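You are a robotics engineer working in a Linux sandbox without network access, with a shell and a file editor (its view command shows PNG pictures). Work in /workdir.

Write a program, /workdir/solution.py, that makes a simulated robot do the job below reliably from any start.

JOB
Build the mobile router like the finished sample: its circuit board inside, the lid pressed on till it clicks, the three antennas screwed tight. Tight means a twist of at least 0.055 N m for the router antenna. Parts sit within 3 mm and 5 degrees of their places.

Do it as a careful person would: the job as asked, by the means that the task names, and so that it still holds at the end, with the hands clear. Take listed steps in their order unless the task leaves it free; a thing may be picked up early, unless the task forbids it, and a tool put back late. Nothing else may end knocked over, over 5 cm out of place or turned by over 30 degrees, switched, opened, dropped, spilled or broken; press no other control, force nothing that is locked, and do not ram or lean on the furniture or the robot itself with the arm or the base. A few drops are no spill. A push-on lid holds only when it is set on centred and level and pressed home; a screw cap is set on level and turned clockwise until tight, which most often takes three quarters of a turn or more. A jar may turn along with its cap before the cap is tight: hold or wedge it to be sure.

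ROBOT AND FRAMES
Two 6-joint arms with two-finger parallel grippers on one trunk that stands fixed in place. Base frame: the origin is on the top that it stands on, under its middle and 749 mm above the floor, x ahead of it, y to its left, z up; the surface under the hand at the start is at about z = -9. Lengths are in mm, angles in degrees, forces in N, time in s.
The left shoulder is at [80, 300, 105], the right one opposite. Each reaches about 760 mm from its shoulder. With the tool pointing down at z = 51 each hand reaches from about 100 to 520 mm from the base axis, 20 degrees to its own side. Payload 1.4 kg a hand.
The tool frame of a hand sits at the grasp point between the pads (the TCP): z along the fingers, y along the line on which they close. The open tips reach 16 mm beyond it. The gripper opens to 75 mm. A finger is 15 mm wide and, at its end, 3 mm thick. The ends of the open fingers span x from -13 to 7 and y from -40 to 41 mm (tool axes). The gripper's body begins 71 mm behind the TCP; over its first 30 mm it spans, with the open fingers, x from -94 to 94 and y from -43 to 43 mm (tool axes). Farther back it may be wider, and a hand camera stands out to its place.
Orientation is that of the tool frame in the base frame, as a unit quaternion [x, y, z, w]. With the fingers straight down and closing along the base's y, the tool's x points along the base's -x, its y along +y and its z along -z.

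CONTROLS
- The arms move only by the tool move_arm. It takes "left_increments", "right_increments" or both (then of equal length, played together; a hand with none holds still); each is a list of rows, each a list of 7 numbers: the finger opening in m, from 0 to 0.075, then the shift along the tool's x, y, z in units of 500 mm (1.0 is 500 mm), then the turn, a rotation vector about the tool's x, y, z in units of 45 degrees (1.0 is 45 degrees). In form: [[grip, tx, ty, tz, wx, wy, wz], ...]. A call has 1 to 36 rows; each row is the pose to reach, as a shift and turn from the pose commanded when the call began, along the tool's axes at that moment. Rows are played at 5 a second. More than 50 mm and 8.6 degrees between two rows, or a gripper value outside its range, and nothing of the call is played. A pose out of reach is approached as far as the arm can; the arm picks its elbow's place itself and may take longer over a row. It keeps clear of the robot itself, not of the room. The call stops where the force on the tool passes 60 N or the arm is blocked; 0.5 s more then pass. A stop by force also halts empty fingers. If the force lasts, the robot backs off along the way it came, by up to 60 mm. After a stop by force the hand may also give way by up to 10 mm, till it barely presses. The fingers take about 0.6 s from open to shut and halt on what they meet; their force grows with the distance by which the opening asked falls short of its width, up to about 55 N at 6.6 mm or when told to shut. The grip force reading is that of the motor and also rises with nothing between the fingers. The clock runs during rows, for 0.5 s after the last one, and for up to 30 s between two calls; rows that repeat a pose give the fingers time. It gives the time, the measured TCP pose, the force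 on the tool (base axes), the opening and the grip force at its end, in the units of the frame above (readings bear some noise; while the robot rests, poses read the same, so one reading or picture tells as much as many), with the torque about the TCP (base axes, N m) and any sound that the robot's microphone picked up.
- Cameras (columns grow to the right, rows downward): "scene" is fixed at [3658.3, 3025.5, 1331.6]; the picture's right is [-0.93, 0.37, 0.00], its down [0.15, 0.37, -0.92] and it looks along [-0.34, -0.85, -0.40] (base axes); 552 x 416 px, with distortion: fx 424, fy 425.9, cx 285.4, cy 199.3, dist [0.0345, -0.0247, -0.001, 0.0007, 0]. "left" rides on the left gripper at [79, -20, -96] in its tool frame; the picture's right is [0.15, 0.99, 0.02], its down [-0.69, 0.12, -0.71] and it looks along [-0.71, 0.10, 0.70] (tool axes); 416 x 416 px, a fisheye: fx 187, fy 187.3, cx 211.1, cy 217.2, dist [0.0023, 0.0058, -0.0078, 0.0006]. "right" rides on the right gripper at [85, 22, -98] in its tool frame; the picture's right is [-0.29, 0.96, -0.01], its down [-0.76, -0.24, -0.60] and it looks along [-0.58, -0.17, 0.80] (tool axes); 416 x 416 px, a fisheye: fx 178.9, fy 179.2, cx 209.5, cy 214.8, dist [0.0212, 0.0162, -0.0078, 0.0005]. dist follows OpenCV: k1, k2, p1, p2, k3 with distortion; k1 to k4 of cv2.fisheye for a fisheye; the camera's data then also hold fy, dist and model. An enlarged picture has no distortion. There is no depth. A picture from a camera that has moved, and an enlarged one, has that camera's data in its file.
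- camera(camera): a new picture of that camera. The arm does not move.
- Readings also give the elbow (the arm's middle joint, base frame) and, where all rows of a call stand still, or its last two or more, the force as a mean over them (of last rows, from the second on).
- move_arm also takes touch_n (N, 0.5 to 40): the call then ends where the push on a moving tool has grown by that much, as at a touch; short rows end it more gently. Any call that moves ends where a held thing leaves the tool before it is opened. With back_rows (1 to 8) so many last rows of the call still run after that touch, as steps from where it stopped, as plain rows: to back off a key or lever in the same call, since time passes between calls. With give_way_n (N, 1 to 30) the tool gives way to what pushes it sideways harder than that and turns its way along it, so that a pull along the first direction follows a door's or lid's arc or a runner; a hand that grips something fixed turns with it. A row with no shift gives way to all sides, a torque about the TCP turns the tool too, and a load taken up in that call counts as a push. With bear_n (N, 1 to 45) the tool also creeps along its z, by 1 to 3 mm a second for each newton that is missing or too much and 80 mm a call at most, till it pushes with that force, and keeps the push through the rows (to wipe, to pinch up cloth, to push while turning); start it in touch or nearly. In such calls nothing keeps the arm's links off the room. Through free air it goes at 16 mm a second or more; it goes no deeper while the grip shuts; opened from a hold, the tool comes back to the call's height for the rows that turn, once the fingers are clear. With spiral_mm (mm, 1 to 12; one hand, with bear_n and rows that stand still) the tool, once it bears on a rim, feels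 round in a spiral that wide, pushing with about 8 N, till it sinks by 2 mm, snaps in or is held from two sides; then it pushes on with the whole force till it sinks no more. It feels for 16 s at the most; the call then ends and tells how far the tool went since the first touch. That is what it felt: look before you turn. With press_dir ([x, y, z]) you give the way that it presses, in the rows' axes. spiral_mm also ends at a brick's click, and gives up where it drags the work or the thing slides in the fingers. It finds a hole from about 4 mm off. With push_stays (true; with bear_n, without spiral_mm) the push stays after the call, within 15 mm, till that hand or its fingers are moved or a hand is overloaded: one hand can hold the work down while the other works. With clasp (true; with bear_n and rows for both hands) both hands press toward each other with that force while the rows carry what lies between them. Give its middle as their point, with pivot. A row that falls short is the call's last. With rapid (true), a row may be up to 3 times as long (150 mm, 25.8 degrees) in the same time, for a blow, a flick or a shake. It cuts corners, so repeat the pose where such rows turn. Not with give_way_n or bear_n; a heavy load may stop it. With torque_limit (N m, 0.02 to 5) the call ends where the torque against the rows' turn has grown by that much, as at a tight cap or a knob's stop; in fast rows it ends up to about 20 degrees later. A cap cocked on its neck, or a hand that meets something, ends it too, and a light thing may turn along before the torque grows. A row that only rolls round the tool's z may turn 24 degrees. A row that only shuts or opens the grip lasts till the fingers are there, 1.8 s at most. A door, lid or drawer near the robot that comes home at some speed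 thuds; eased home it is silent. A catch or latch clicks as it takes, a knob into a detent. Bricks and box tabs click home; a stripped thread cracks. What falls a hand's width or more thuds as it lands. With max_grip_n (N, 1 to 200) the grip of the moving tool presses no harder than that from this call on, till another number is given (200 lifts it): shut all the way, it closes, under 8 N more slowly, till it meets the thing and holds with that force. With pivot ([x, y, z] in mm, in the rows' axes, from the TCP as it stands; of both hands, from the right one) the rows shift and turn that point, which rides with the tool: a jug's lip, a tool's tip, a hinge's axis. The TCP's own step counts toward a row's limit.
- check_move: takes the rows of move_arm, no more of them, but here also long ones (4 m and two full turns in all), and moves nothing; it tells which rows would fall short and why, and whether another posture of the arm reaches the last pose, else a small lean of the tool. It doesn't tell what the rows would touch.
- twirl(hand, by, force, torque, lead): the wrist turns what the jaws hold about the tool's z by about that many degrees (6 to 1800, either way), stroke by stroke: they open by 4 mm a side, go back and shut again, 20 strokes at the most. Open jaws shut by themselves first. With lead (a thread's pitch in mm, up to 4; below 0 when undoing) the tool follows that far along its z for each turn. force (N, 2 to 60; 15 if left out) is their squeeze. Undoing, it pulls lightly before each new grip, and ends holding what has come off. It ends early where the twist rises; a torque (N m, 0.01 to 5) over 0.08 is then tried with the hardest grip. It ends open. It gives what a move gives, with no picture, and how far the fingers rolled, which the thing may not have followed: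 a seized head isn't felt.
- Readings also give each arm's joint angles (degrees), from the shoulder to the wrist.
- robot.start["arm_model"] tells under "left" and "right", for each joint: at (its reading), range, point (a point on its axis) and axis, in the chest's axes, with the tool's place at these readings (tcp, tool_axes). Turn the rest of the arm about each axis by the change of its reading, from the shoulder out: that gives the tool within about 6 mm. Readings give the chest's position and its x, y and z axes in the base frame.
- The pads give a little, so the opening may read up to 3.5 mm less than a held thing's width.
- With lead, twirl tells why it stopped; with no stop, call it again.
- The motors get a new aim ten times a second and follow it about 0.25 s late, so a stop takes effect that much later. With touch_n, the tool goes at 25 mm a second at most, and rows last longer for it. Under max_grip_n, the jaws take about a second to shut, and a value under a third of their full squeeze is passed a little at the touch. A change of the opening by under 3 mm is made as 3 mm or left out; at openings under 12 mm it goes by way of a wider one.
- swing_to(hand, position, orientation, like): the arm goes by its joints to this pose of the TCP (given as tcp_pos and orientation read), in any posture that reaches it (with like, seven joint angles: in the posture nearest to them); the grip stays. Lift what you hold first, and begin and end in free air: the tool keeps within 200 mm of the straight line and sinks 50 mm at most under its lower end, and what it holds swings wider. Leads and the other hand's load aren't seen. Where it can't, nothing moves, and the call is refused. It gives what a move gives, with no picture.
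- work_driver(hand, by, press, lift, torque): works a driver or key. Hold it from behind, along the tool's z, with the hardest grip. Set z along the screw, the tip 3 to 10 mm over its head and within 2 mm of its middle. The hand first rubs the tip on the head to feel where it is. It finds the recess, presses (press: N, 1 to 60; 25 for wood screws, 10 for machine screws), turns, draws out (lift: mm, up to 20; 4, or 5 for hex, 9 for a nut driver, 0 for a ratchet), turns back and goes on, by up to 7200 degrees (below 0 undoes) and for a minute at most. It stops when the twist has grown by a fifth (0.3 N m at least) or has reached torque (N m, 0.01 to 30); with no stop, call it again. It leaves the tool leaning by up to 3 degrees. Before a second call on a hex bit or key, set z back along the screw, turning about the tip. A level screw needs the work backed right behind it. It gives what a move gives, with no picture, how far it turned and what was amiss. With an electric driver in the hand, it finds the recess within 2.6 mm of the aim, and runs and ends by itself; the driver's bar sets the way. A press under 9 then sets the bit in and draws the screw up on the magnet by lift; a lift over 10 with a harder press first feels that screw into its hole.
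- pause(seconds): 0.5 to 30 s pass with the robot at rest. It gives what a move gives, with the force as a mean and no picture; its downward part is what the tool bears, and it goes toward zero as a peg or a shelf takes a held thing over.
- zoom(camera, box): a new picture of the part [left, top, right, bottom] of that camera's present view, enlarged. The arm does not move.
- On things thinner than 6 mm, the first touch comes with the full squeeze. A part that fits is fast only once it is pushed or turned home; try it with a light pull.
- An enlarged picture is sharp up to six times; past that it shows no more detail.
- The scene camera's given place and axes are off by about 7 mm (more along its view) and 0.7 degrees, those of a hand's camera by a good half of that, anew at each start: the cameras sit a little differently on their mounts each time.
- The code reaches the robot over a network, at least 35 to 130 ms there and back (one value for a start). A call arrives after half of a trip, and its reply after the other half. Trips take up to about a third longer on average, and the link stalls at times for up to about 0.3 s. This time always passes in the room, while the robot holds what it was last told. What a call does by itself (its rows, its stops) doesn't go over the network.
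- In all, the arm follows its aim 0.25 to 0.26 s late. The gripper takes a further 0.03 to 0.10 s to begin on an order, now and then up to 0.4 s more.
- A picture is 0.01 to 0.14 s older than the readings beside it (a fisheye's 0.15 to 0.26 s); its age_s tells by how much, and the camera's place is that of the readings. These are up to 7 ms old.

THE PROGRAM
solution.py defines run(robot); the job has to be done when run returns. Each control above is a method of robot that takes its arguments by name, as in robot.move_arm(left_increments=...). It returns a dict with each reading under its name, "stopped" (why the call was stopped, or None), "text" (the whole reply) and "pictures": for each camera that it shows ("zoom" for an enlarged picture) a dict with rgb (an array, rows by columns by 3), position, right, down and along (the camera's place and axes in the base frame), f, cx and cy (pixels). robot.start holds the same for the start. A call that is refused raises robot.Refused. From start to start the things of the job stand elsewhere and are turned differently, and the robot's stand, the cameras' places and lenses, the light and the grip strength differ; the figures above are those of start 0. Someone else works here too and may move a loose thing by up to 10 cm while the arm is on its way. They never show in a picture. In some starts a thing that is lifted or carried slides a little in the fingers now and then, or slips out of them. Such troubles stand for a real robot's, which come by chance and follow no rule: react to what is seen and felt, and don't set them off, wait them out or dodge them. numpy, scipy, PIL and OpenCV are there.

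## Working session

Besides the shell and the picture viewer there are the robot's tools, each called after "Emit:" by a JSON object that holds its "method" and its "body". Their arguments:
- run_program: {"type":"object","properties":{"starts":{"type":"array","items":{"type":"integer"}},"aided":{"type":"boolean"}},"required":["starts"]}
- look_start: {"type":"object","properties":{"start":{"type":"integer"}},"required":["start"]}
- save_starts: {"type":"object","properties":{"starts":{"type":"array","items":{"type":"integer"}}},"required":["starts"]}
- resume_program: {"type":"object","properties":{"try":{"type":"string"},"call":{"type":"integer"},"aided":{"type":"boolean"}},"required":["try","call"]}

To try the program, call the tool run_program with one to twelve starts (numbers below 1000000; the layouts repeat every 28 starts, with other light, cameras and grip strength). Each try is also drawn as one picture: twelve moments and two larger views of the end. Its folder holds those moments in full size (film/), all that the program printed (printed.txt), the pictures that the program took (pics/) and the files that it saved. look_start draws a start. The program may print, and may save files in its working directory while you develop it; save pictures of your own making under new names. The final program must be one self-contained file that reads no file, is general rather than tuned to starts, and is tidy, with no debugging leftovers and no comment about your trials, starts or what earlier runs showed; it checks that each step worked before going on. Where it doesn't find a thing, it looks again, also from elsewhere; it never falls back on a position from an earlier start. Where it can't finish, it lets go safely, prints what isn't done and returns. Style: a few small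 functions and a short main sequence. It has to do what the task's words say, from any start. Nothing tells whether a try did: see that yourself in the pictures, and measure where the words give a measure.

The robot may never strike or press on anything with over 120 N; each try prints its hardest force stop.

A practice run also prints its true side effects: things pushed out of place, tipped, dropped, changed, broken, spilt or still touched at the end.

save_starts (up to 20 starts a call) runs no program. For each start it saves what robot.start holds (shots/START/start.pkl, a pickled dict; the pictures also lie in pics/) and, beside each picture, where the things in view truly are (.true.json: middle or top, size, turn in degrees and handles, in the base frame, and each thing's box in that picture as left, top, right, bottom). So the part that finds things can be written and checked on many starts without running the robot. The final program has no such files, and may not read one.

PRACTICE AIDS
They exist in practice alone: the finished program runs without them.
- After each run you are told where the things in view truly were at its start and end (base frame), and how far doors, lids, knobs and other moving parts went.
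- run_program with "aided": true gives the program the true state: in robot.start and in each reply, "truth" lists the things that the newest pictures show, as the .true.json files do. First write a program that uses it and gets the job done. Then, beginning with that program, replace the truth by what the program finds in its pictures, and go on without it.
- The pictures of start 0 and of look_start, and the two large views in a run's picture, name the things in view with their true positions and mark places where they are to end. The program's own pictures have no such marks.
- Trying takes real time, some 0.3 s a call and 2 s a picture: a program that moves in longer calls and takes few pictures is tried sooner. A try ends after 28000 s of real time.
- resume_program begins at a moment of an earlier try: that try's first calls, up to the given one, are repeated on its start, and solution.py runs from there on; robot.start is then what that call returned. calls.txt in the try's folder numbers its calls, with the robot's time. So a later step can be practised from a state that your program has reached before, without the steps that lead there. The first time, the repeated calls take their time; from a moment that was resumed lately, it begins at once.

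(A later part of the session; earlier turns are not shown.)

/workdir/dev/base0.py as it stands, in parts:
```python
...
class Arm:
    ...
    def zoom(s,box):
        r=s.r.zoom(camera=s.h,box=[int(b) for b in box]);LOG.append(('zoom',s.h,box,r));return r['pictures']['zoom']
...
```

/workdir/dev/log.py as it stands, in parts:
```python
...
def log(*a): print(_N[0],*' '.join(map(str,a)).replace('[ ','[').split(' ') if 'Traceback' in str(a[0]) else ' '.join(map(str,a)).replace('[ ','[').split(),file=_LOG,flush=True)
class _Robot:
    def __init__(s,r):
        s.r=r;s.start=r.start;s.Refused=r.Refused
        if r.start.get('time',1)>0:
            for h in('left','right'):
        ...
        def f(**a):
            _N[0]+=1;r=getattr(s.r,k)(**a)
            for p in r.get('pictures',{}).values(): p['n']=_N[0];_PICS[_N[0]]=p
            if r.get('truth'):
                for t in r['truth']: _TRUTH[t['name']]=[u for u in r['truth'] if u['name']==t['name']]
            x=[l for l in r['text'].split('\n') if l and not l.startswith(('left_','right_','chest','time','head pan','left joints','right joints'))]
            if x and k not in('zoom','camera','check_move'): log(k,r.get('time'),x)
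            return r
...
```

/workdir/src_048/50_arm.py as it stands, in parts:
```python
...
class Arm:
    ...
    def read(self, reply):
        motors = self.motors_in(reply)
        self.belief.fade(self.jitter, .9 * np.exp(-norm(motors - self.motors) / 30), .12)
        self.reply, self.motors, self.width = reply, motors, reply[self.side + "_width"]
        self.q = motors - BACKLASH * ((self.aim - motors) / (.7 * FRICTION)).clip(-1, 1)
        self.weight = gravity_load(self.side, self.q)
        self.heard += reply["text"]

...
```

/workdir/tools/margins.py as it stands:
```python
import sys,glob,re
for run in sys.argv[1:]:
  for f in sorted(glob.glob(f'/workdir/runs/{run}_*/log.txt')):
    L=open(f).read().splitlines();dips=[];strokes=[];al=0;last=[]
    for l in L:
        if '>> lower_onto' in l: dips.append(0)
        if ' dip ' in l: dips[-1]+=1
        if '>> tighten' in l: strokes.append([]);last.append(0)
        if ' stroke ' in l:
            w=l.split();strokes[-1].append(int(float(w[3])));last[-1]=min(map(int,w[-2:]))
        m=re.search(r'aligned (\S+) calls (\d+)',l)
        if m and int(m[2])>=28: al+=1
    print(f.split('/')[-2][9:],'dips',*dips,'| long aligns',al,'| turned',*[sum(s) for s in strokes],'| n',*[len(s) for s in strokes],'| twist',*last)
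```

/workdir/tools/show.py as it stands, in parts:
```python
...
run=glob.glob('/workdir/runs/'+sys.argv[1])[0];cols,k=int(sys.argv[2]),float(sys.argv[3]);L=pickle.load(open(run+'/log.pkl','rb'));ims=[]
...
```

Emit:
{"method": "run_program", "body": {"starts": [94,95,96,97,98,99,100,101,102,103,104,105]}}

```text
start 94: the program ran to its end; ended at 886 s after 750 calls; force stops 0; side effects: none; picture: runs/049_start94/film.png
truly, at the start (base frame, mm): router bottom shell middle [349.0, 9.0, 20.0], turned -124.0 degrees; router circuit board middle [319.0, -205.0, 8.0], turned -149.0 degrees
truly, at the end (base frame, mm): router bottom shell middle [292.0, 206.0, 20.0], turned -113.0 degrees; router circuit board middle [293.0, 206.0, 14.0], turned -113.0 degrees; router lid middle [292.0, 206.0, 22.0], turned -113.0 degrees; router antenna middle [288.0, 158.0, 75.0], turned -19.0 degrees; router antenna middle [306.0, 200.0, 75.0], turned -158.0 degrees; router antenna middle [324.0, 241.0, 75.0], turned -68.0 degrees; antenna holder middle [230.0, 80.0, 12.0], turned -57.0 degrees
The router is built.

start 95: the program ran to its end; ended at 997 s after 796 calls; force stops 0; side effects: none; picture: runs/049_start95/film.png
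truly, at the start (base frame, mm): router bottom shell middle [319.0, -8.0, 18.0], turned -168.0 degrees; router circuit board middle [323.0, -164.0, 7.0], turned -100.0 degrees; router antenna middle [275.0, 180.0, 43.0], turned 36.0 degrees; antenna holder middle [245.0, 147.0, 11.0], turned -133.0 degrees
truly, at the end (base frame, mm): router bottom shell middle [293.0, 59.0, 18.0], turned -175.0 degrees; router circuit board middle [294.0, 59.0, 13.0], turned -175.0 degrees; router lid middle [293.0, 59.0, 20.0], turned -175.0 degrees; router antenna middle [335.0, 49.0, 69.0], turned -157.0 degrees; router antenna middle [294.0, 45.0, 69.0], turned 93.0 degrees; router antenna middle [253.0, 42.0, 69.0], turned -133.0 degrees; antenna holder middle [247.0, 146.0, 11.0], turned -133.0 degrees
The router is built.

start 96: the program ran to its end; ended at 1002 s after 772 calls; force stops 0; side effects: none; picture: runs/049_start96/film.png
truly, at the start (base frame, mm): router circuit board middle [282.0, -86.0, 7.0], turned -129.0 degrees; router lid middle [351.0, 168.0, 8.0], turned -28.0 degrees; router antenna middle [463.0, 360.0, 45.0], turned 132.0 degrees; router antenna middle [443.0, 319.0, 45.0], turned -38.0 degrees; router antenna middle [422.0, 278.0, 45.0], turned 68.0 degrees; antenna holder middle [443.0, 319.0, 11.0], turned -117.0 degrees
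truly, at the end (base frame, mm): router bottom shell middle [228.0, 112.0, 18.0], turned -127.0 degrees; router circuit board middle [228.0, 112.0, 13.0], turned -127.0 degrees; router lid middle [228.0, 112.0, 20.0], turned -126.0 degrees; router antenna middle [214.0, 69.0, 72.0], turned 163.0 degrees; router antenna middle [240.0, 104.0, 72.0], turned -48.0 degrees; router antenna middle [266.0, 138.0, 72.0], turned 88.0 degrees; antenna holder middle [444.0, 319.0, 11.0], turned -117.0 degrees
The router is built.

start 97: the program ran to its end; ended at 1079 s after 1056 calls; force stops 0; side effects: none; picture: runs/049_start97/film.png
truly, at the start (base frame, mm): router circuit board middle [317.0, 52.0, 1.0], turned -4.0 degrees; router lid middle [238.0, -182.0, 1.0], turned 169.0 degrees; antenna holder middle [164.0, 133.0, 5.0], turned -109.0 degrees
truly, at the end (base frame, mm): router bottom shell middle [255.0, -9.0, 13.0], turned 3.0 degrees; router lid middle [255.0, -9.0, 14.0], turned 4.0 degrees; router antenna middle [254.0, 6.0, 68.0], turned 171.0 degrees; router antenna middle [210.0, 3.0, 68.0], turned 126.0 degrees; router antenna middle [299.0, 8.0, 68.0], turned -162.0 degrees; antenna holder middle [166.0, 132.0, 5.0], turned -109.0 degrees
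make_room_to_screw: the left arm stopped: the shell slipped out
The router is built.

start 98: the program ran to its end; ended at 960 s after 763 calls; force stops 0; side effects: none; picture: runs/049_start98/film.png
truly, at the start (base frame, mm): router bottom shell middle [245.0, -64.0, 19.0], turned 135.0 degrees; router circuit board middle [295.0, -306.0, 8.0], turned 5.0 degrees; router lid middle [438.0, -32.0, 8.0], turned 119.0 degrees; antenna holder middle [205.0, 104.0, 11.0], turned -69.0 degrees
truly, at the end (base frame, mm): router bottom shell middle [309.0, 77.0, 19.0], turned 58.0 degrees; router lid middle [309.0, 77.0, 20.0], turned 58.0 degrees; router antenna middle [275.0, 50.0, 70.0], turned -83.0 degrees; router antenna middle [297.0, 85.0, 70.0], turned -148.0 degrees; router antenna middle [319.0, 120.0, 70.0], turned -103.0 degrees; antenna holder middle [206.0, 103.0, 11.0], turned -69.0 degrees
insert_board: the board is not where it was
The router is built.

start 99: the program ran to its end; ended at 1124 s after 933 calls; force stops 0; side effects: none; picture: runs/049_start99/film.png
truly, at the start (base frame, mm): router bottom shell middle [346.0, -31.0, 14.0], turned -1.0 degrees; router circuit board middle [312.0, -209.0, 3.0], turned 25.0 degrees; router lid middle [138.0, -29.0, 4.0], turned 72.0 degrees; router antenna middle [309.0, 173.0, 40.0], turned -70.0 degrees; router antenna middle [272.0, 145.0, 40.0], turned -67.0 degrees; router antenna middle [236.0, 117.0, 40.0], turned 111.0 degrees; antenna holder middle [272.0, 145.0, 7.0], turned -142.0 degrees
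truly, at the end (base frame, mm): router bottom shell middle [246.0, -20.0, 14.0], turned -40.0 degrees; router circuit board middle [246.0, -19.0, 9.0], turned -41.0 degrees; router lid middle [246.0, -20.0, 16.0], turned -40.0 degrees; router antenna middle [255.0, -9.0, 67.0], turned -4.0 degrees; router antenna middle [223.0, 19.0, 67.0], turned 14.0 degrees; router antenna middle [288.0, -36.0, 67.0], turned 87.0 degrees; antenna holder middle [274.0, 143.0, 7.0], turned -143.0 degrees
The router is built.

start 100: the program ran to its end; ended at 1107 s after 958 calls; force stops 0; side effects: none; picture: runs/049_start100/film.png
truly, at the start (base frame, mm): router circuit board middle [382.0, -285.0, 4.0], turned -85.0 degrees; router lid middle [373.0, -23.0, 5.0], turned -114.0 degrees
truly, at the end (base frame, mm): router bottom shell middle [178.0, -42.0, 15.0], turned 28.0 degrees; router circuit board middle [178.0, -42.0, 10.0], turned 28.0 degrees; router lid middle [178.0, -42.0, 17.0], turned 28.0 degrees; router antenna middle [135.0, -50.0, 66.0], turned -146.0 degrees; router antenna middle [171.0, -30.0, 66.0], turned -79.0 degrees; router antenna middle [207.0, -11.0, 66.0], turned 19.0 degrees; antenna holder middle [168.0, 137.0, 8.0], turned -56.0 degrees
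The router is built.

start 101: the program ran to its end; ended at 1102 s after 1066 calls; force stops 0; side effects: none; picture: runs/049_start101/film.png
truly, at the start (base frame, mm): 
truly, at the end (base frame, mm): router bottom shell middle [237.0, -15.0, 14.0], turned -1.0 degrees; router lid middle [237.0, -15.0, 15.0], turned -2.0 degrees; router antenna middle [195.0, 0.0, 67.0], turned 64.0 degrees; router antenna middle [238.0, -1.0, 67.0], turned 146.0 degrees; router antenna middle [281.0, -2.0, 67.0], turned 31.0 degrees; antenna holder middle [175.0, 60.0, 6.0], turned -127.0 degrees
lay_lid_on: the right arm stopped: the shell slipped out
lay_lid_on: the right arm stopped: the lid slipped out
The router is built.

start 102: the program ran to its end; ended at 1110 s after 984 calls; force stops 0; side effects: none; picture: runs/049_start102/film.png
truly, at the start (base frame, mm): router bottom shell middle [208.0, -13.0, 19.0], turned 7.0 degrees; router circuit board middle [315.0, -181.0, 7.0], turned -122.0 degrees; router lid middle [173.0, -173.0, 8.0], turned -32.0 degrees; router antenna middle [271.0, 255.0, 46.0], turned -159.0 degrees; router antenna middle [277.0, 207.0, 46.0], turned -48.0 degrees; router antenna middle [284.0, 160.0, 46.0], turned -26.0 degrees; antenna holder middle [277.0, 207.0, 11.0], turned -83.0 degrees
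truly, at the end (base frame, mm): router bottom shell middle [205.0, -8.0, 19.0], turned -28.0 degrees; router circuit board middle [205.0, -7.0, 14.0], turned -28.0 degrees; router lid middle [205.0, -8.0, 21.0], turned -28.0 degrees; router antenna middle [252.0, -16.0, 75.0], turned 23.0 degrees; router antenna middle [212.0, 5.0, 75.0], turned 27.0 degrees; router antenna middle [173.0, 27.0, 75.0], turned 35.0 degrees; antenna holder middle [279.0, 208.0, 11.0], turned -83.0 degrees
The router is built.

start 103: the program ran to its end; ended at 1144 s after 953 calls; force stops 0; side effects: none; picture: runs/049_start103/film.png
truly, at the start (base frame, mm): router bottom shell middle [300.0, -209.0, 15.0], turned -7.0 degrees; router lid middle [363.0, 88.0, 4.0], turned -63.0 degrees
truly, at the end (base frame, mm): router bottom shell middle [251.0, -27.0, 15.0], turned -12.0 degrees; router circuit board middle [251.0, -26.0, 10.0], turned -12.0 degrees; router lid middle [251.0, -27.0, 17.0], turned -12.0 degrees; router antenna middle [296.0, -22.0, 69.0], turned 175.0 degrees; router antenna middle [211.0, -3.0, 69.0], turned 96.0 degrees; router antenna middle [254.0, -13.0, 69.0], turned -38.0 degrees; antenna holder middle [201.0, 122.0, 7.0], turned -34.0 degrees
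The router is built.

start 104: the program ran to its end; ended at 1048 s after 971 calls; force stops 0; side effects: none; picture: runs/049_start104/film.png
truly, at the start (base frame, mm): router bottom shell middle [287.0, -5.0, 16.0], turned 161.0 degrees; router circuit board middle [299.0, -169.0, 5.0], turned -61.0 degrees; router antenna middle [232.0, 175.0, 41.0], turned 52.0 degrees; antenna holder middle [234.0, 131.0, 9.0], turned -88.0 degrees
truly, at the end (base frame, mm): router bottom shell middle [191.0, 9.0, 16.0], turned 124.0 degrees; router circuit board middle [191.0, 9.0, 11.0], turned 124.0 degrees; router lid middle [191.0, 9.0, 18.0], turned 123.0 degrees; router antenna middle [203.0, -33.0, 67.0], turned 14.0 degrees; router antenna middle [180.0, 1.0, 67.0], turned 125.0 degrees; router antenna middle [157.0, 35.0, 67.0], turned 106.0 degrees; antenna holder middle [234.0, 130.0, 9.0], turned -88.0 degrees
The router is built.

start 105: the program ran to its end; ended at 1069 s after 859 calls; force stops 0; side effects: none; picture: runs/049_start105/film.png
truly, at the start (base frame, mm): router bottom shell middle [343.0, -67.0, 17.0], turned -178.0 degrees; router lid middle [404.0, 33.0, 8.0], turned -4.0 degrees; router antenna middle [238.0, 153.0, 41.0], turned 125.0 degrees; router antenna middle [254.0, 114.0, 41.0], turned -147.0 degrees; router antenna middle [270.0, 76.0, 41.0], turned -141.0 degrees; antenna holder middle [254.0, 114.0, 10.0], turned -68.0 degrees
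truly, at the end (base frame, mm): router bottom shell middle [265.0, -9.0, 17.0], turned -24.0 degrees; router circuit board middle [266.0, -9.0, 13.0], turned -24.0 degrees; router lid middle [265.0, -9.0, 19.0], turned -23.0 degrees; router antenna middle [306.0, -13.0, 66.0], turned -169.0 degrees; router antenna middle [270.0, 3.0, 66.0], turned -125.0 degrees; router antenna middle [235.0, 18.0, 66.0], turned -165.0 degrees; antenna holder middle [255.0, 113.0, 10.0], turned -68.0 degrees
The router is built.
```

```bash
cd /workdir && cat > /tmp/b.py <<'EOF'
import sys,subprocess,cv2,numpy as np
ims=[]
for s in sys.argv[1:]:
    L=open(f'runs/{s}/log.txt').read().splitlines();i=[k for k,l in enumerate(L) if '>> press_lid' in l][0]
    n=[l.split()[0] for l in L[:i] if ' shell True' in l][-1]
    subprocess.run(['python3','tools/show.py',s,'1','.8',n+'r']);ims.append(cv2.imread('v/t.jpg'))
cv2.imwrite('v/t.jpg',np.hstack(ims))
EOF
python3 /tmp/b.py 049_start97 049_start98 049_start101; python3 tools/margins.py 049; grep -h -B3 "TROUBLE.*slipped" runs/049*/log.txt runs/048*/log.txt | cut -c1-150
```

```text
100 dips 1 1 1 1 1 | long aligns 0 | turned 1102 1114 1104 | n 6 6 6 | twist 17 17 15
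101 dips 1 0 1 1 1 1 | long aligns 0 | turned 1068 1062 1070 | n 6 6 6 | twist 21 45 34
102 dips 1 1 1 1 1 | long aligns 0 | turned 1318 1318 1314 | n 7 7 7 | twist 22 28 12
103 dips 1 1 1 1 1 | long aligns 0 | turned 1334 1338 1342 | n 7 7 7 | twist 23 20 14
104 dips 1 1 1 1 1 | long aligns 0 | turned 1148 1148 1150 | n 6 6 6 | twist 12 14 13
105 dips 1 1 1 1 1 | long aligns 0 | turned 1078 1074 1072 | n 6 6 6 | twist 34 37 26
94 dips 1 1 1 1 1 | long aligns 0 | turned 910 914 918 | n 5 5 5 | twist 16 23 16
95 dips 1 1 2 1 1 | long aligns 0 | turned 1004 1004 1012 | n 6 6 6 | twist 28 20 15
96 dips 1 1 2 1 1 | long aligns 0 | turned 1038 1056 1054 | n 6 6 6 | twist 37 48 31
97 dips 1 1 1 1 1 | long aligns 0 | turned 960 956 954 | n 6 6 6 | twist 19 19 13
98 dips 1 1 1 1 1 | long aligns 0 | turned 998 998 998 | n 6 6 6 | twist 16 20 15
99 dips 1 1 1 1 1 | long aligns 0 | turned 1218 1214 1224 | n 7 7 7 | twist 17 13 12
185 measure 0.82 [ 1.8 1.5 -13.9 0. -0.1 0.7]
185 >> set_down ['right']
186 move_arm 140.5 ['stopped in row 1 (right hand): the held thing left the tool; the commanded pose is now the measured one']
186 TROUBLE the right arm stopped: the shell slipped out
--
345 measure 0.93 [-0.3 0. 0.1 -0.1 0.1 0. ]
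345 >> lower_onto_studs ['right']
346 move_arm 203.2 ['stopped in row 6 (right hand): the held thing left the tool; the commanded pose is now the measured one']
346 TROUBLE the right arm stopped: the lid slipped out
--
306 measure 0.92 [1. 0.8 -2.4 0.4 -3.8 0.3]
306 >> set_down ['left']
307 move_arm 230.4 ['stopped in row 5 (left hand): the held thing left the tool; the commanded pose is now the measured one']
307 TROUBLE the left arm stopped: the shell slipped out
--
72 measure 0.92 [0.1 0.2 0.1 -0.1 -0.3 0. ]
72 >> lower_onto_studs ['left']
73 move_arm 76.3 ['stopped in row 6 (left hand): the held thing left the tool; the commanded pose is now the measured one']
73 TROUBLE the left arm stopped: the board slipped out
```

View /workdir/v/t.jpg

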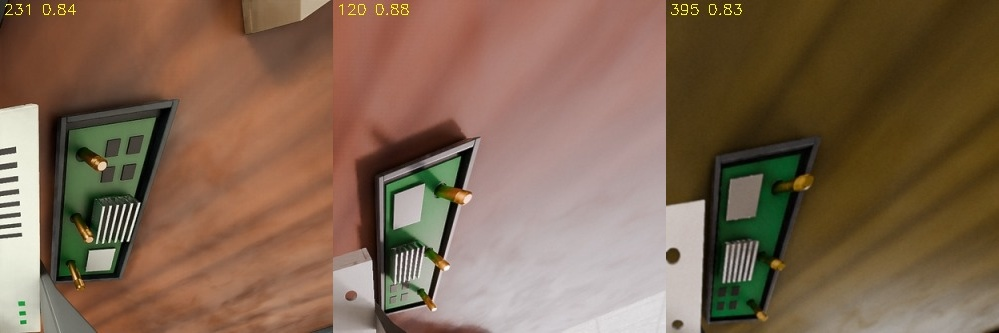

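```bash
cd /workdir && cat src/*.py > solution.py && python3 -m py_compile solution.py && wc -l solution.py && grep -c "open(\|pickle\|log(f\|truth" solution.py; tail -9 solution.py; md5sum solution.py; cp solution.py final_v1.py
```

```text
1714 solution.py
0
# ---------------------------------------------------------------- the job

def run(robot):
    bench = Bench(robot)
    steps = [survey, insert_board, lay_lid_on, press_lid, make_room_to_screw] + [set_antenna, tighten] * 3
    while steps and attempt(robot, bench, steps[0]):
        steps.pop(0)
    withdraw(robot, bench)
    print("Not done: " + ", ".join(step.__name__ for step in steps) if steps else "The router is built.")
f0aa03070d38c96a07e68db75ce5587b  solution.py
```

Emit:
{"method": "run_program", "body": {"starts": [106,107,108,109,110,111,112,113,114,115,116,117]}}

```text
start 106: the program ran to its end; ended at 1145 s after 962 calls; force stops 0; side effects: none; picture: runs/050_start106/film.png
truly, at the start (base frame, mm): router bottom shell middle [271.0, 78.0, 12.0], turned 19.0 degrees; router lid middle [336.0, -178.0, 2.0], turned 23.0 degrees; router antenna middle [162.0, 143.0, 36.0], turned 97.0 degrees; antenna holder middle [158.0, 100.0, 4.0], turned -95.0 degrees
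truly, at the end (base frame, mm): router bottom shell middle [264.0, 70.0, 12.0], turned -40.0 degrees; router circuit board middle [264.0, 70.0, 7.0], turned -40.0 degrees; router lid middle [264.0, 70.0, 13.0], turned -40.0 degrees; router antenna middle [304.0, 55.0, 62.0], turned -13.0 degrees; router antenna middle [273.0, 81.0, 62.0], turned 20.0 degrees; router antenna middle [242.0, 106.0, 62.0], turned -74.0 degrees; antenna holder middle [158.0, 98.0, 4.0], turned -95.0 degrees
The router is built.

start 107: the program ran to its end; ended at 1056 s after 902 calls; force stops 0; side effects: none; picture: runs/050_start107/film.png
truly, at the start (base frame, mm): router bottom shell middle [300.0, -11.0, 15.0], turned -125.0 degrees; router circuit board middle [219.0, -224.0, 4.0], turned -73.0 degrees; router lid middle [327.0, -269.0, 4.0], turned -78.0 degrees; router antenna middle [249.0, 232.0, 40.0], turned -34.0 degrees; router antenna middle [246.0, 187.0, 40.0], turned 134.0 degrees; router antenna middle [242.0, 142.0, 40.0], turned 67.0 degrees; antenna holder middle [246.0, 187.0, 7.0], turned -94.0 degrees
truly, at the end (base frame, mm): router bottom shell middle [242.0, 20.0, 15.0], turned 173.0 degrees; router circuit board middle [241.0, 20.0, 10.0], turned 173.0 degrees; router lid middle [242.0, 20.0, 16.0], turned 172.0 degrees; router antenna middle [282.0, 1.0, 67.0], turned 105.0 degrees; router antenna middle [240.0, 6.0, 67.0], turned -87.0 degrees; router antenna middle [198.0, 11.0, 67.0], turned 161.0 degrees; antenna holder middle [246.0, 187.0, 7.0], turned -94.0 degrees
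The router is built.

start 108: the program ran to its end; ended at 1026 s after 885 calls; force stops 0; side effects: none; picture: runs/050_start108/film.png
truly, at the start (base frame, mm): router bottom shell middle [147.0, -124.0, 20.0], turned -107.0 degrees; router circuit board middle [331.0, -334.0, 9.0], turned -31.0 degrees; router lid middle [279.0, -35.0, 9.0], turned 109.0 degrees; antenna holder middle [192.0, 129.0, 12.0], turned -117.0 degrees
truly, at the end (base frame, mm): router bottom shell middle [220.0, -13.0, 20.0], turned -5.0 degrees; router lid middle [220.0, -13.0, 22.0], turned -6.0 degrees; router antenna middle [264.0, -2.0, 74.0], turned 89.0 degrees; router antenna middle [221.0, 1.0, 74.0], turned 90.0 degrees; router antenna middle [177.0, 5.0, 74.0], turned -166.0 degrees; antenna holder middle [193.0, 128.0, 12.0], turned -117.0 degrees
insert_board: the board has slid to the finger tips
lay_lid_on: the right arm stopped: the lid slipped out
The router is built.

start 109: the program ran to its end; ended at 1055 s after 834 calls; force stops 0; side effects: none; picture: runs/050_start109/film.png
truly, at the start (base frame, mm): 
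truly, at the end (base frame, mm): 
The router is built.

start 110: the program ran to its end; ended at 972 s after 886 calls; force stops 0; side effects: none; picture: runs/050_start110/film.png
truly, at the start (base frame, mm): router bottom shell middle [241.0, -26.0, 14.0], turned 28.0 degrees; router circuit board middle [360.0, -195.0, 3.0], turned 11.0 degrees; router antenna middle [262.0, 203.0, 39.0], turned -1.0 degrees; router antenna middle [266.0, 158.0, 39.0], turned 139.0 degrees; router antenna middle [270.0, 113.0, 39.0], turned -2.0 degrees; antenna holder middle [266.0, 158.0, 6.0], turned -85.0 degrees; price card middle [488.0, 716.0, 155.0], turned 137.0 degrees
truly, at the end (base frame, mm): router bottom shell middle [228.0, -33.0, 14.0], turned -7.0 degrees; router circuit board middle [229.0, -33.0, 9.0], turned -7.0 degrees; router lid middle [228.0, -33.0, 15.0], turned -8.0 degrees; router antenna middle [272.0, -25.0, 66.0], turned -157.0 degrees; router antenna middle [188.0, -14.0, 66.0], turned 122.0 degrees; router antenna middle [230.0, -19.0, 66.0], turned -170.0 degrees; antenna holder middle [266.0, 158.0, 6.0], turned -86.0 degrees
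The router is built.

start 111: the program ran to its end; ended at 1107 s after 1104 calls; force stops 0; side effects: none; picture: runs/050_start111/film.png
truly, at the start (base frame, mm): router bottom shell middle [315.0, 13.0, 13.0], turned -71.0 degrees; router circuit board middle [384.0, -240.0, 2.0], turned 80.0 degrees; router lid middle [250.0, -127.0, 2.0], turned 34.0 degrees; antenna holder middle [109.0, 58.0, 5.0], turned -53.0 degrees
truly, at the end (base frame, mm): router bottom shell middle [280.0, 44.0, 13.0], turned -148.0 degrees; router circuit board middle [280.0, 44.0, 8.0], turned -148.0 degrees; router lid middle [280.0, 44.0, 14.0], turned -148.0 degrees; router antenna middle [252.0, 10.0, 64.0], turned 80.0 degrees; router antenna middle [287.0, 32.0, 64.0], turned -2.0 degrees; router antenna middle [322.0, 55.0, 64.0], turned 63.0 degrees; antenna holder middle [110.0, 56.0, 5.0], turned -53.0 degrees
lay_lid_on: the left arm stopped: the lid slipped out
The router is built.

start 112: the program ran to its end; ended at 1175 s after 1052 calls; force stops 0; side effects: none; picture: runs/050_start112/film.png
truly, at the start (base frame, mm): router bottom shell middle [111.0, -151.0, 11.0], turned 12.0 degrees; router circuit board middle [277.0, -19.0, 0.0], turned 51.0 degrees; router lid middle [420.0, -294.0, 1.0], turned -87.0 degrees; router antenna middle [232.0, 206.0, 37.0], turned 3.0 degrees; antenna holder middle [207.0, 168.0, 4.0], turned -123.0 degrees
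truly, at the end (base frame, mm): router bottom shell middle [197.0, -30.0, 11.0], turned 0.0 degrees; router circuit board middle [197.0, -29.0, 6.0], turned 1.0 degrees; router lid middle [197.0, -30.0, 13.0], turned 1.0 degrees; router antenna middle [196.0, -15.0, 64.0], turned -141.0 degrees; router antenna middle [154.0, -16.0, 64.0], turned 100.0 degrees; router antenna middle [239.0, -15.0, 64.0], turned -58.0 degrees; antenna holder middle [209.0, 167.0, 4.0], turned -123.0 degrees
The router is built.

start 113: the program ran to its end; ended at 1189 s after 1069 calls; force stops 0; side effects: none; picture: runs/050_start113/film.png
truly, at the start (base frame, mm): router bottom shell middle [348.0, 45.0, 20.0], turned 139.0 degrees; router circuit board middle [213.0, -168.0, 9.0], turned -164.0 degrees; router lid middle [408.0, -130.0, 9.0], turned -40.0 degrees; antenna holder middle [86.0, 83.0, 12.0], turned -80.0 degrees
truly, at the end (base frame, mm): router bottom shell middle [298.0, 48.0, 20.0], turned -10.0 degrees; router circuit board middle [298.0, 48.0, 15.0], turned -10.0 degrees; router lid middle [298.0, 48.0, 22.0], turned -10.0 degrees; router antenna middle [301.0, 62.0, 74.0], turned 118.0 degrees; router antenna middle [258.0, 70.0, 74.0], turned 38.0 degrees; router antenna middle [343.0, 55.0, 74.0], turned -85.0 degrees; antenna holder middle [86.0, 80.0, 12.0], turned -80.0 degrees
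The router is built.

start 114: the program ran to its end; ended at 1297 s after 1034 calls; force stops 0; side effects: none; picture: runs/050_start114/film.png
truly, at the start (base frame, mm): router bottom shell middle [200.0, -226.0, 19.0], turned 110.0 degrees; router circuit board middle [333.0, -19.0, 8.0], turned 96.0 degrees; router lid middle [384.0, -216.0, 8.0], turned -159.0 degrees; router antenna middle [228.0, 146.0, 46.0], turned -165.0 degrees; router antenna middle [234.0, 99.0, 46.0], turned 18.0 degrees; router antenna middle [241.0, 52.0, 46.0], turned -155.0 degrees; antenna holder middle [234.0, 99.0, 11.0], turned -82.0 degrees
truly, at the end (base frame, mm): router bottom shell middle [154.0, 41.0, 19.0], turned 69.0 degrees; router circuit board middle [153.0, 41.0, 14.0], turned 69.0 degrees; router lid middle [154.0, 41.0, 21.0], turned 69.0 degrees; router antenna middle [124.0, 5.0, 74.0], turned -8.0 degrees; router antenna middle [140.0, 47.0, 74.0], turned -3.0 degrees; router antenna middle [156.0, 88.0, 74.0], turned -87.0 degrees; antenna holder middle [234.0, 99.0, 11.0], turned -82.0 degrees
insert_board: the right arm stopped: the board slipped out
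insert_board: the board is not where it was
The router is built.

start 115: the program ran to its end; ended at 908 s after 737 calls; force stops 0; side effects: none; picture: runs/050_start115/film.png
truly, at the start (base frame, mm): router bottom shell middle [129.0, 92.0, 17.0], turned 54.0 degrees; router circuit board middle [269.0, 58.0, 6.0], turned 50.0 degrees; router lid middle [335.0, -229.0, 6.0], turned 140.0 degrees; router antenna middle [303.0, 312.0, 43.0], turned 30.0 degrees; router antenna middle [318.0, 269.0, 43.0], turned 162.0 degrees; router antenna middle [334.0, 226.0, 43.0], turned 159.0 degrees; antenna holder middle [318.0, 269.0, 9.0], turned -70.0 degrees
truly, at the end (base frame, mm): router bottom shell middle [189.0, 92.0, 17.0], turned -44.0 degrees; router circuit board middle [189.0, 92.0, 12.0], turned -45.0 degrees; router lid middle [189.0, 92.0, 19.0], turned -44.0 degrees; router antenna middle [168.0, 132.0, 70.0], turned 63.0 degrees; router antenna middle [229.0, 72.0, 70.0], turned -88.0 degrees; router antenna middle [199.0, 102.0, 70.0], turned -47.0 degrees; antenna holder middle [319.0, 269.0, 9.0], turned -70.0 degrees
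The router is built.

start 116: the program ran to its end; ended at 1057 s after 932 calls; force stops 0; side effects: none; picture: runs/050_start116/film.png
truly, at the start (base frame, mm): router bottom shell middle [215.0, -62.0, 11.0], turned -148.0 degrees; router circuit board middle [419.0, 71.0, 0.0], turned -16.0 degrees; router lid middle [392.0, -306.0, 1.0], turned -129.0 degrees; antenna holder middle [146.0, 102.0, 4.0], turned -49.0 degrees
truly, at the end (base frame, mm): router bottom shell middle [172.0, -57.0, 11.0], turned -11.0 degrees; router circuit board middle [172.0, -57.0, 6.0], turned -12.0 degrees; router lid middle [172.0, -57.0, 13.0], turned -11.0 degrees; router antenna middle [134.0, -35.0, 63.0], turned -144.0 degrees; router antenna middle [175.0, -43.0, 63.0], turned 176.0 degrees; router antenna middle [216.0, -51.0, 63.0], turned 146.0 degrees; antenna holder middle [147.0, 101.0, 4.0], turned -49.0 degrees
The router is built.

start 117: the program ran to its end; ended at 1182 s after 1193 calls; force stops 0; side effects: none; picture: runs/050_start117/film.png
truly, at the start (base frame, mm): router bottom shell middle [269.0, 72.0, 16.0], turned -166.0 degrees; router circuit board middle [166.0, -30.0, 5.0], turned -98.0 degrees; router lid middle [303.0, -87.0, 6.0], turned 105.0 degrees; antenna holder middle [80.0, 107.0, 8.0], turned -102.0 degrees
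truly, at the end (base frame, mm): router bottom shell middle [254.0, 94.0, 16.0], turned 153.0 degrees; router circuit board middle [255.0, 94.0, 11.0], turned 152.0 degrees; router lid middle [254.0, 94.0, 17.0], turned 154.0 degrees; router antenna middle [248.0, 82.0, 65.0], turned -93.0 degrees; router antenna middle [212.0, 100.0, 65.0], turned 34.0 degrees; router antenna middle [284.0, 64.0, 65.0], turned 113.0 degrees; antenna holder middle [79.0, 106.0, 8.0], turned -102.0 degrees
insert_board: the left arm stopped: the board slipped out
The router is built.
```

```bash
cd /workdir && cat > /tmp/c.py <<'EOF'
import sys,glob,cv2,numpy as np
rows=[]
for s in sys.argv[1:]:
    fl=sorted(glob.glob(f'runs/{s}/pics/*zoom.png'),key=lambda f:int(f.split('/')[-1].split('_')[0]))
    def green(f):
        h=cv2.cvtColor(cv2.imread(f),cv2.COLOR_BGR2HSV)[60:-60,60:-60];return ((h[...,0]>55)&(h[...,0]<85)&(h[...,1]>90)&(h[...,2]>50)).mean()
    g=[i for i,f in enumerate(fl[:len(fl)*2//3]) if green(f)>.04]
    pick=[g[-1],g[-1]+2,len(fl)-8,len(fl)-1];print(s,[fl[i].split('/')[-1] for i in pick])
    rows.append(np.hstack([cv2.resize(cv2.imread(fl[i]),(320,320),interpolation=cv2.INTER_AREA) for i in pick]))
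cv2.imwrite('v/t.jpg',np.vstack(rows))
EOF
python3 /tmp/c.py 050_start108 050_start109
```

```text
050_start108 ['261_zoom.png', '269_zoom.png', '863_zoom.png', '930_zoom.png']
050_start109 ['180_zoom.png', '188_zoom.png', '833_zoom.png', '879_zoom.png']
```

View /workdir/v/t.jpg

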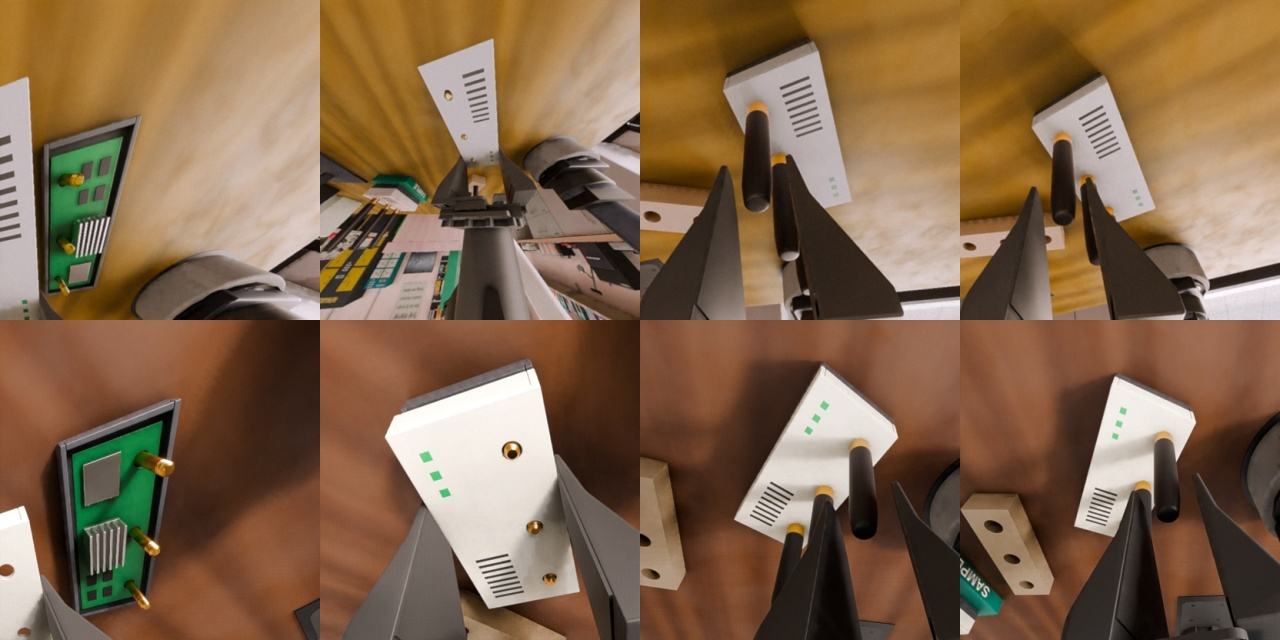

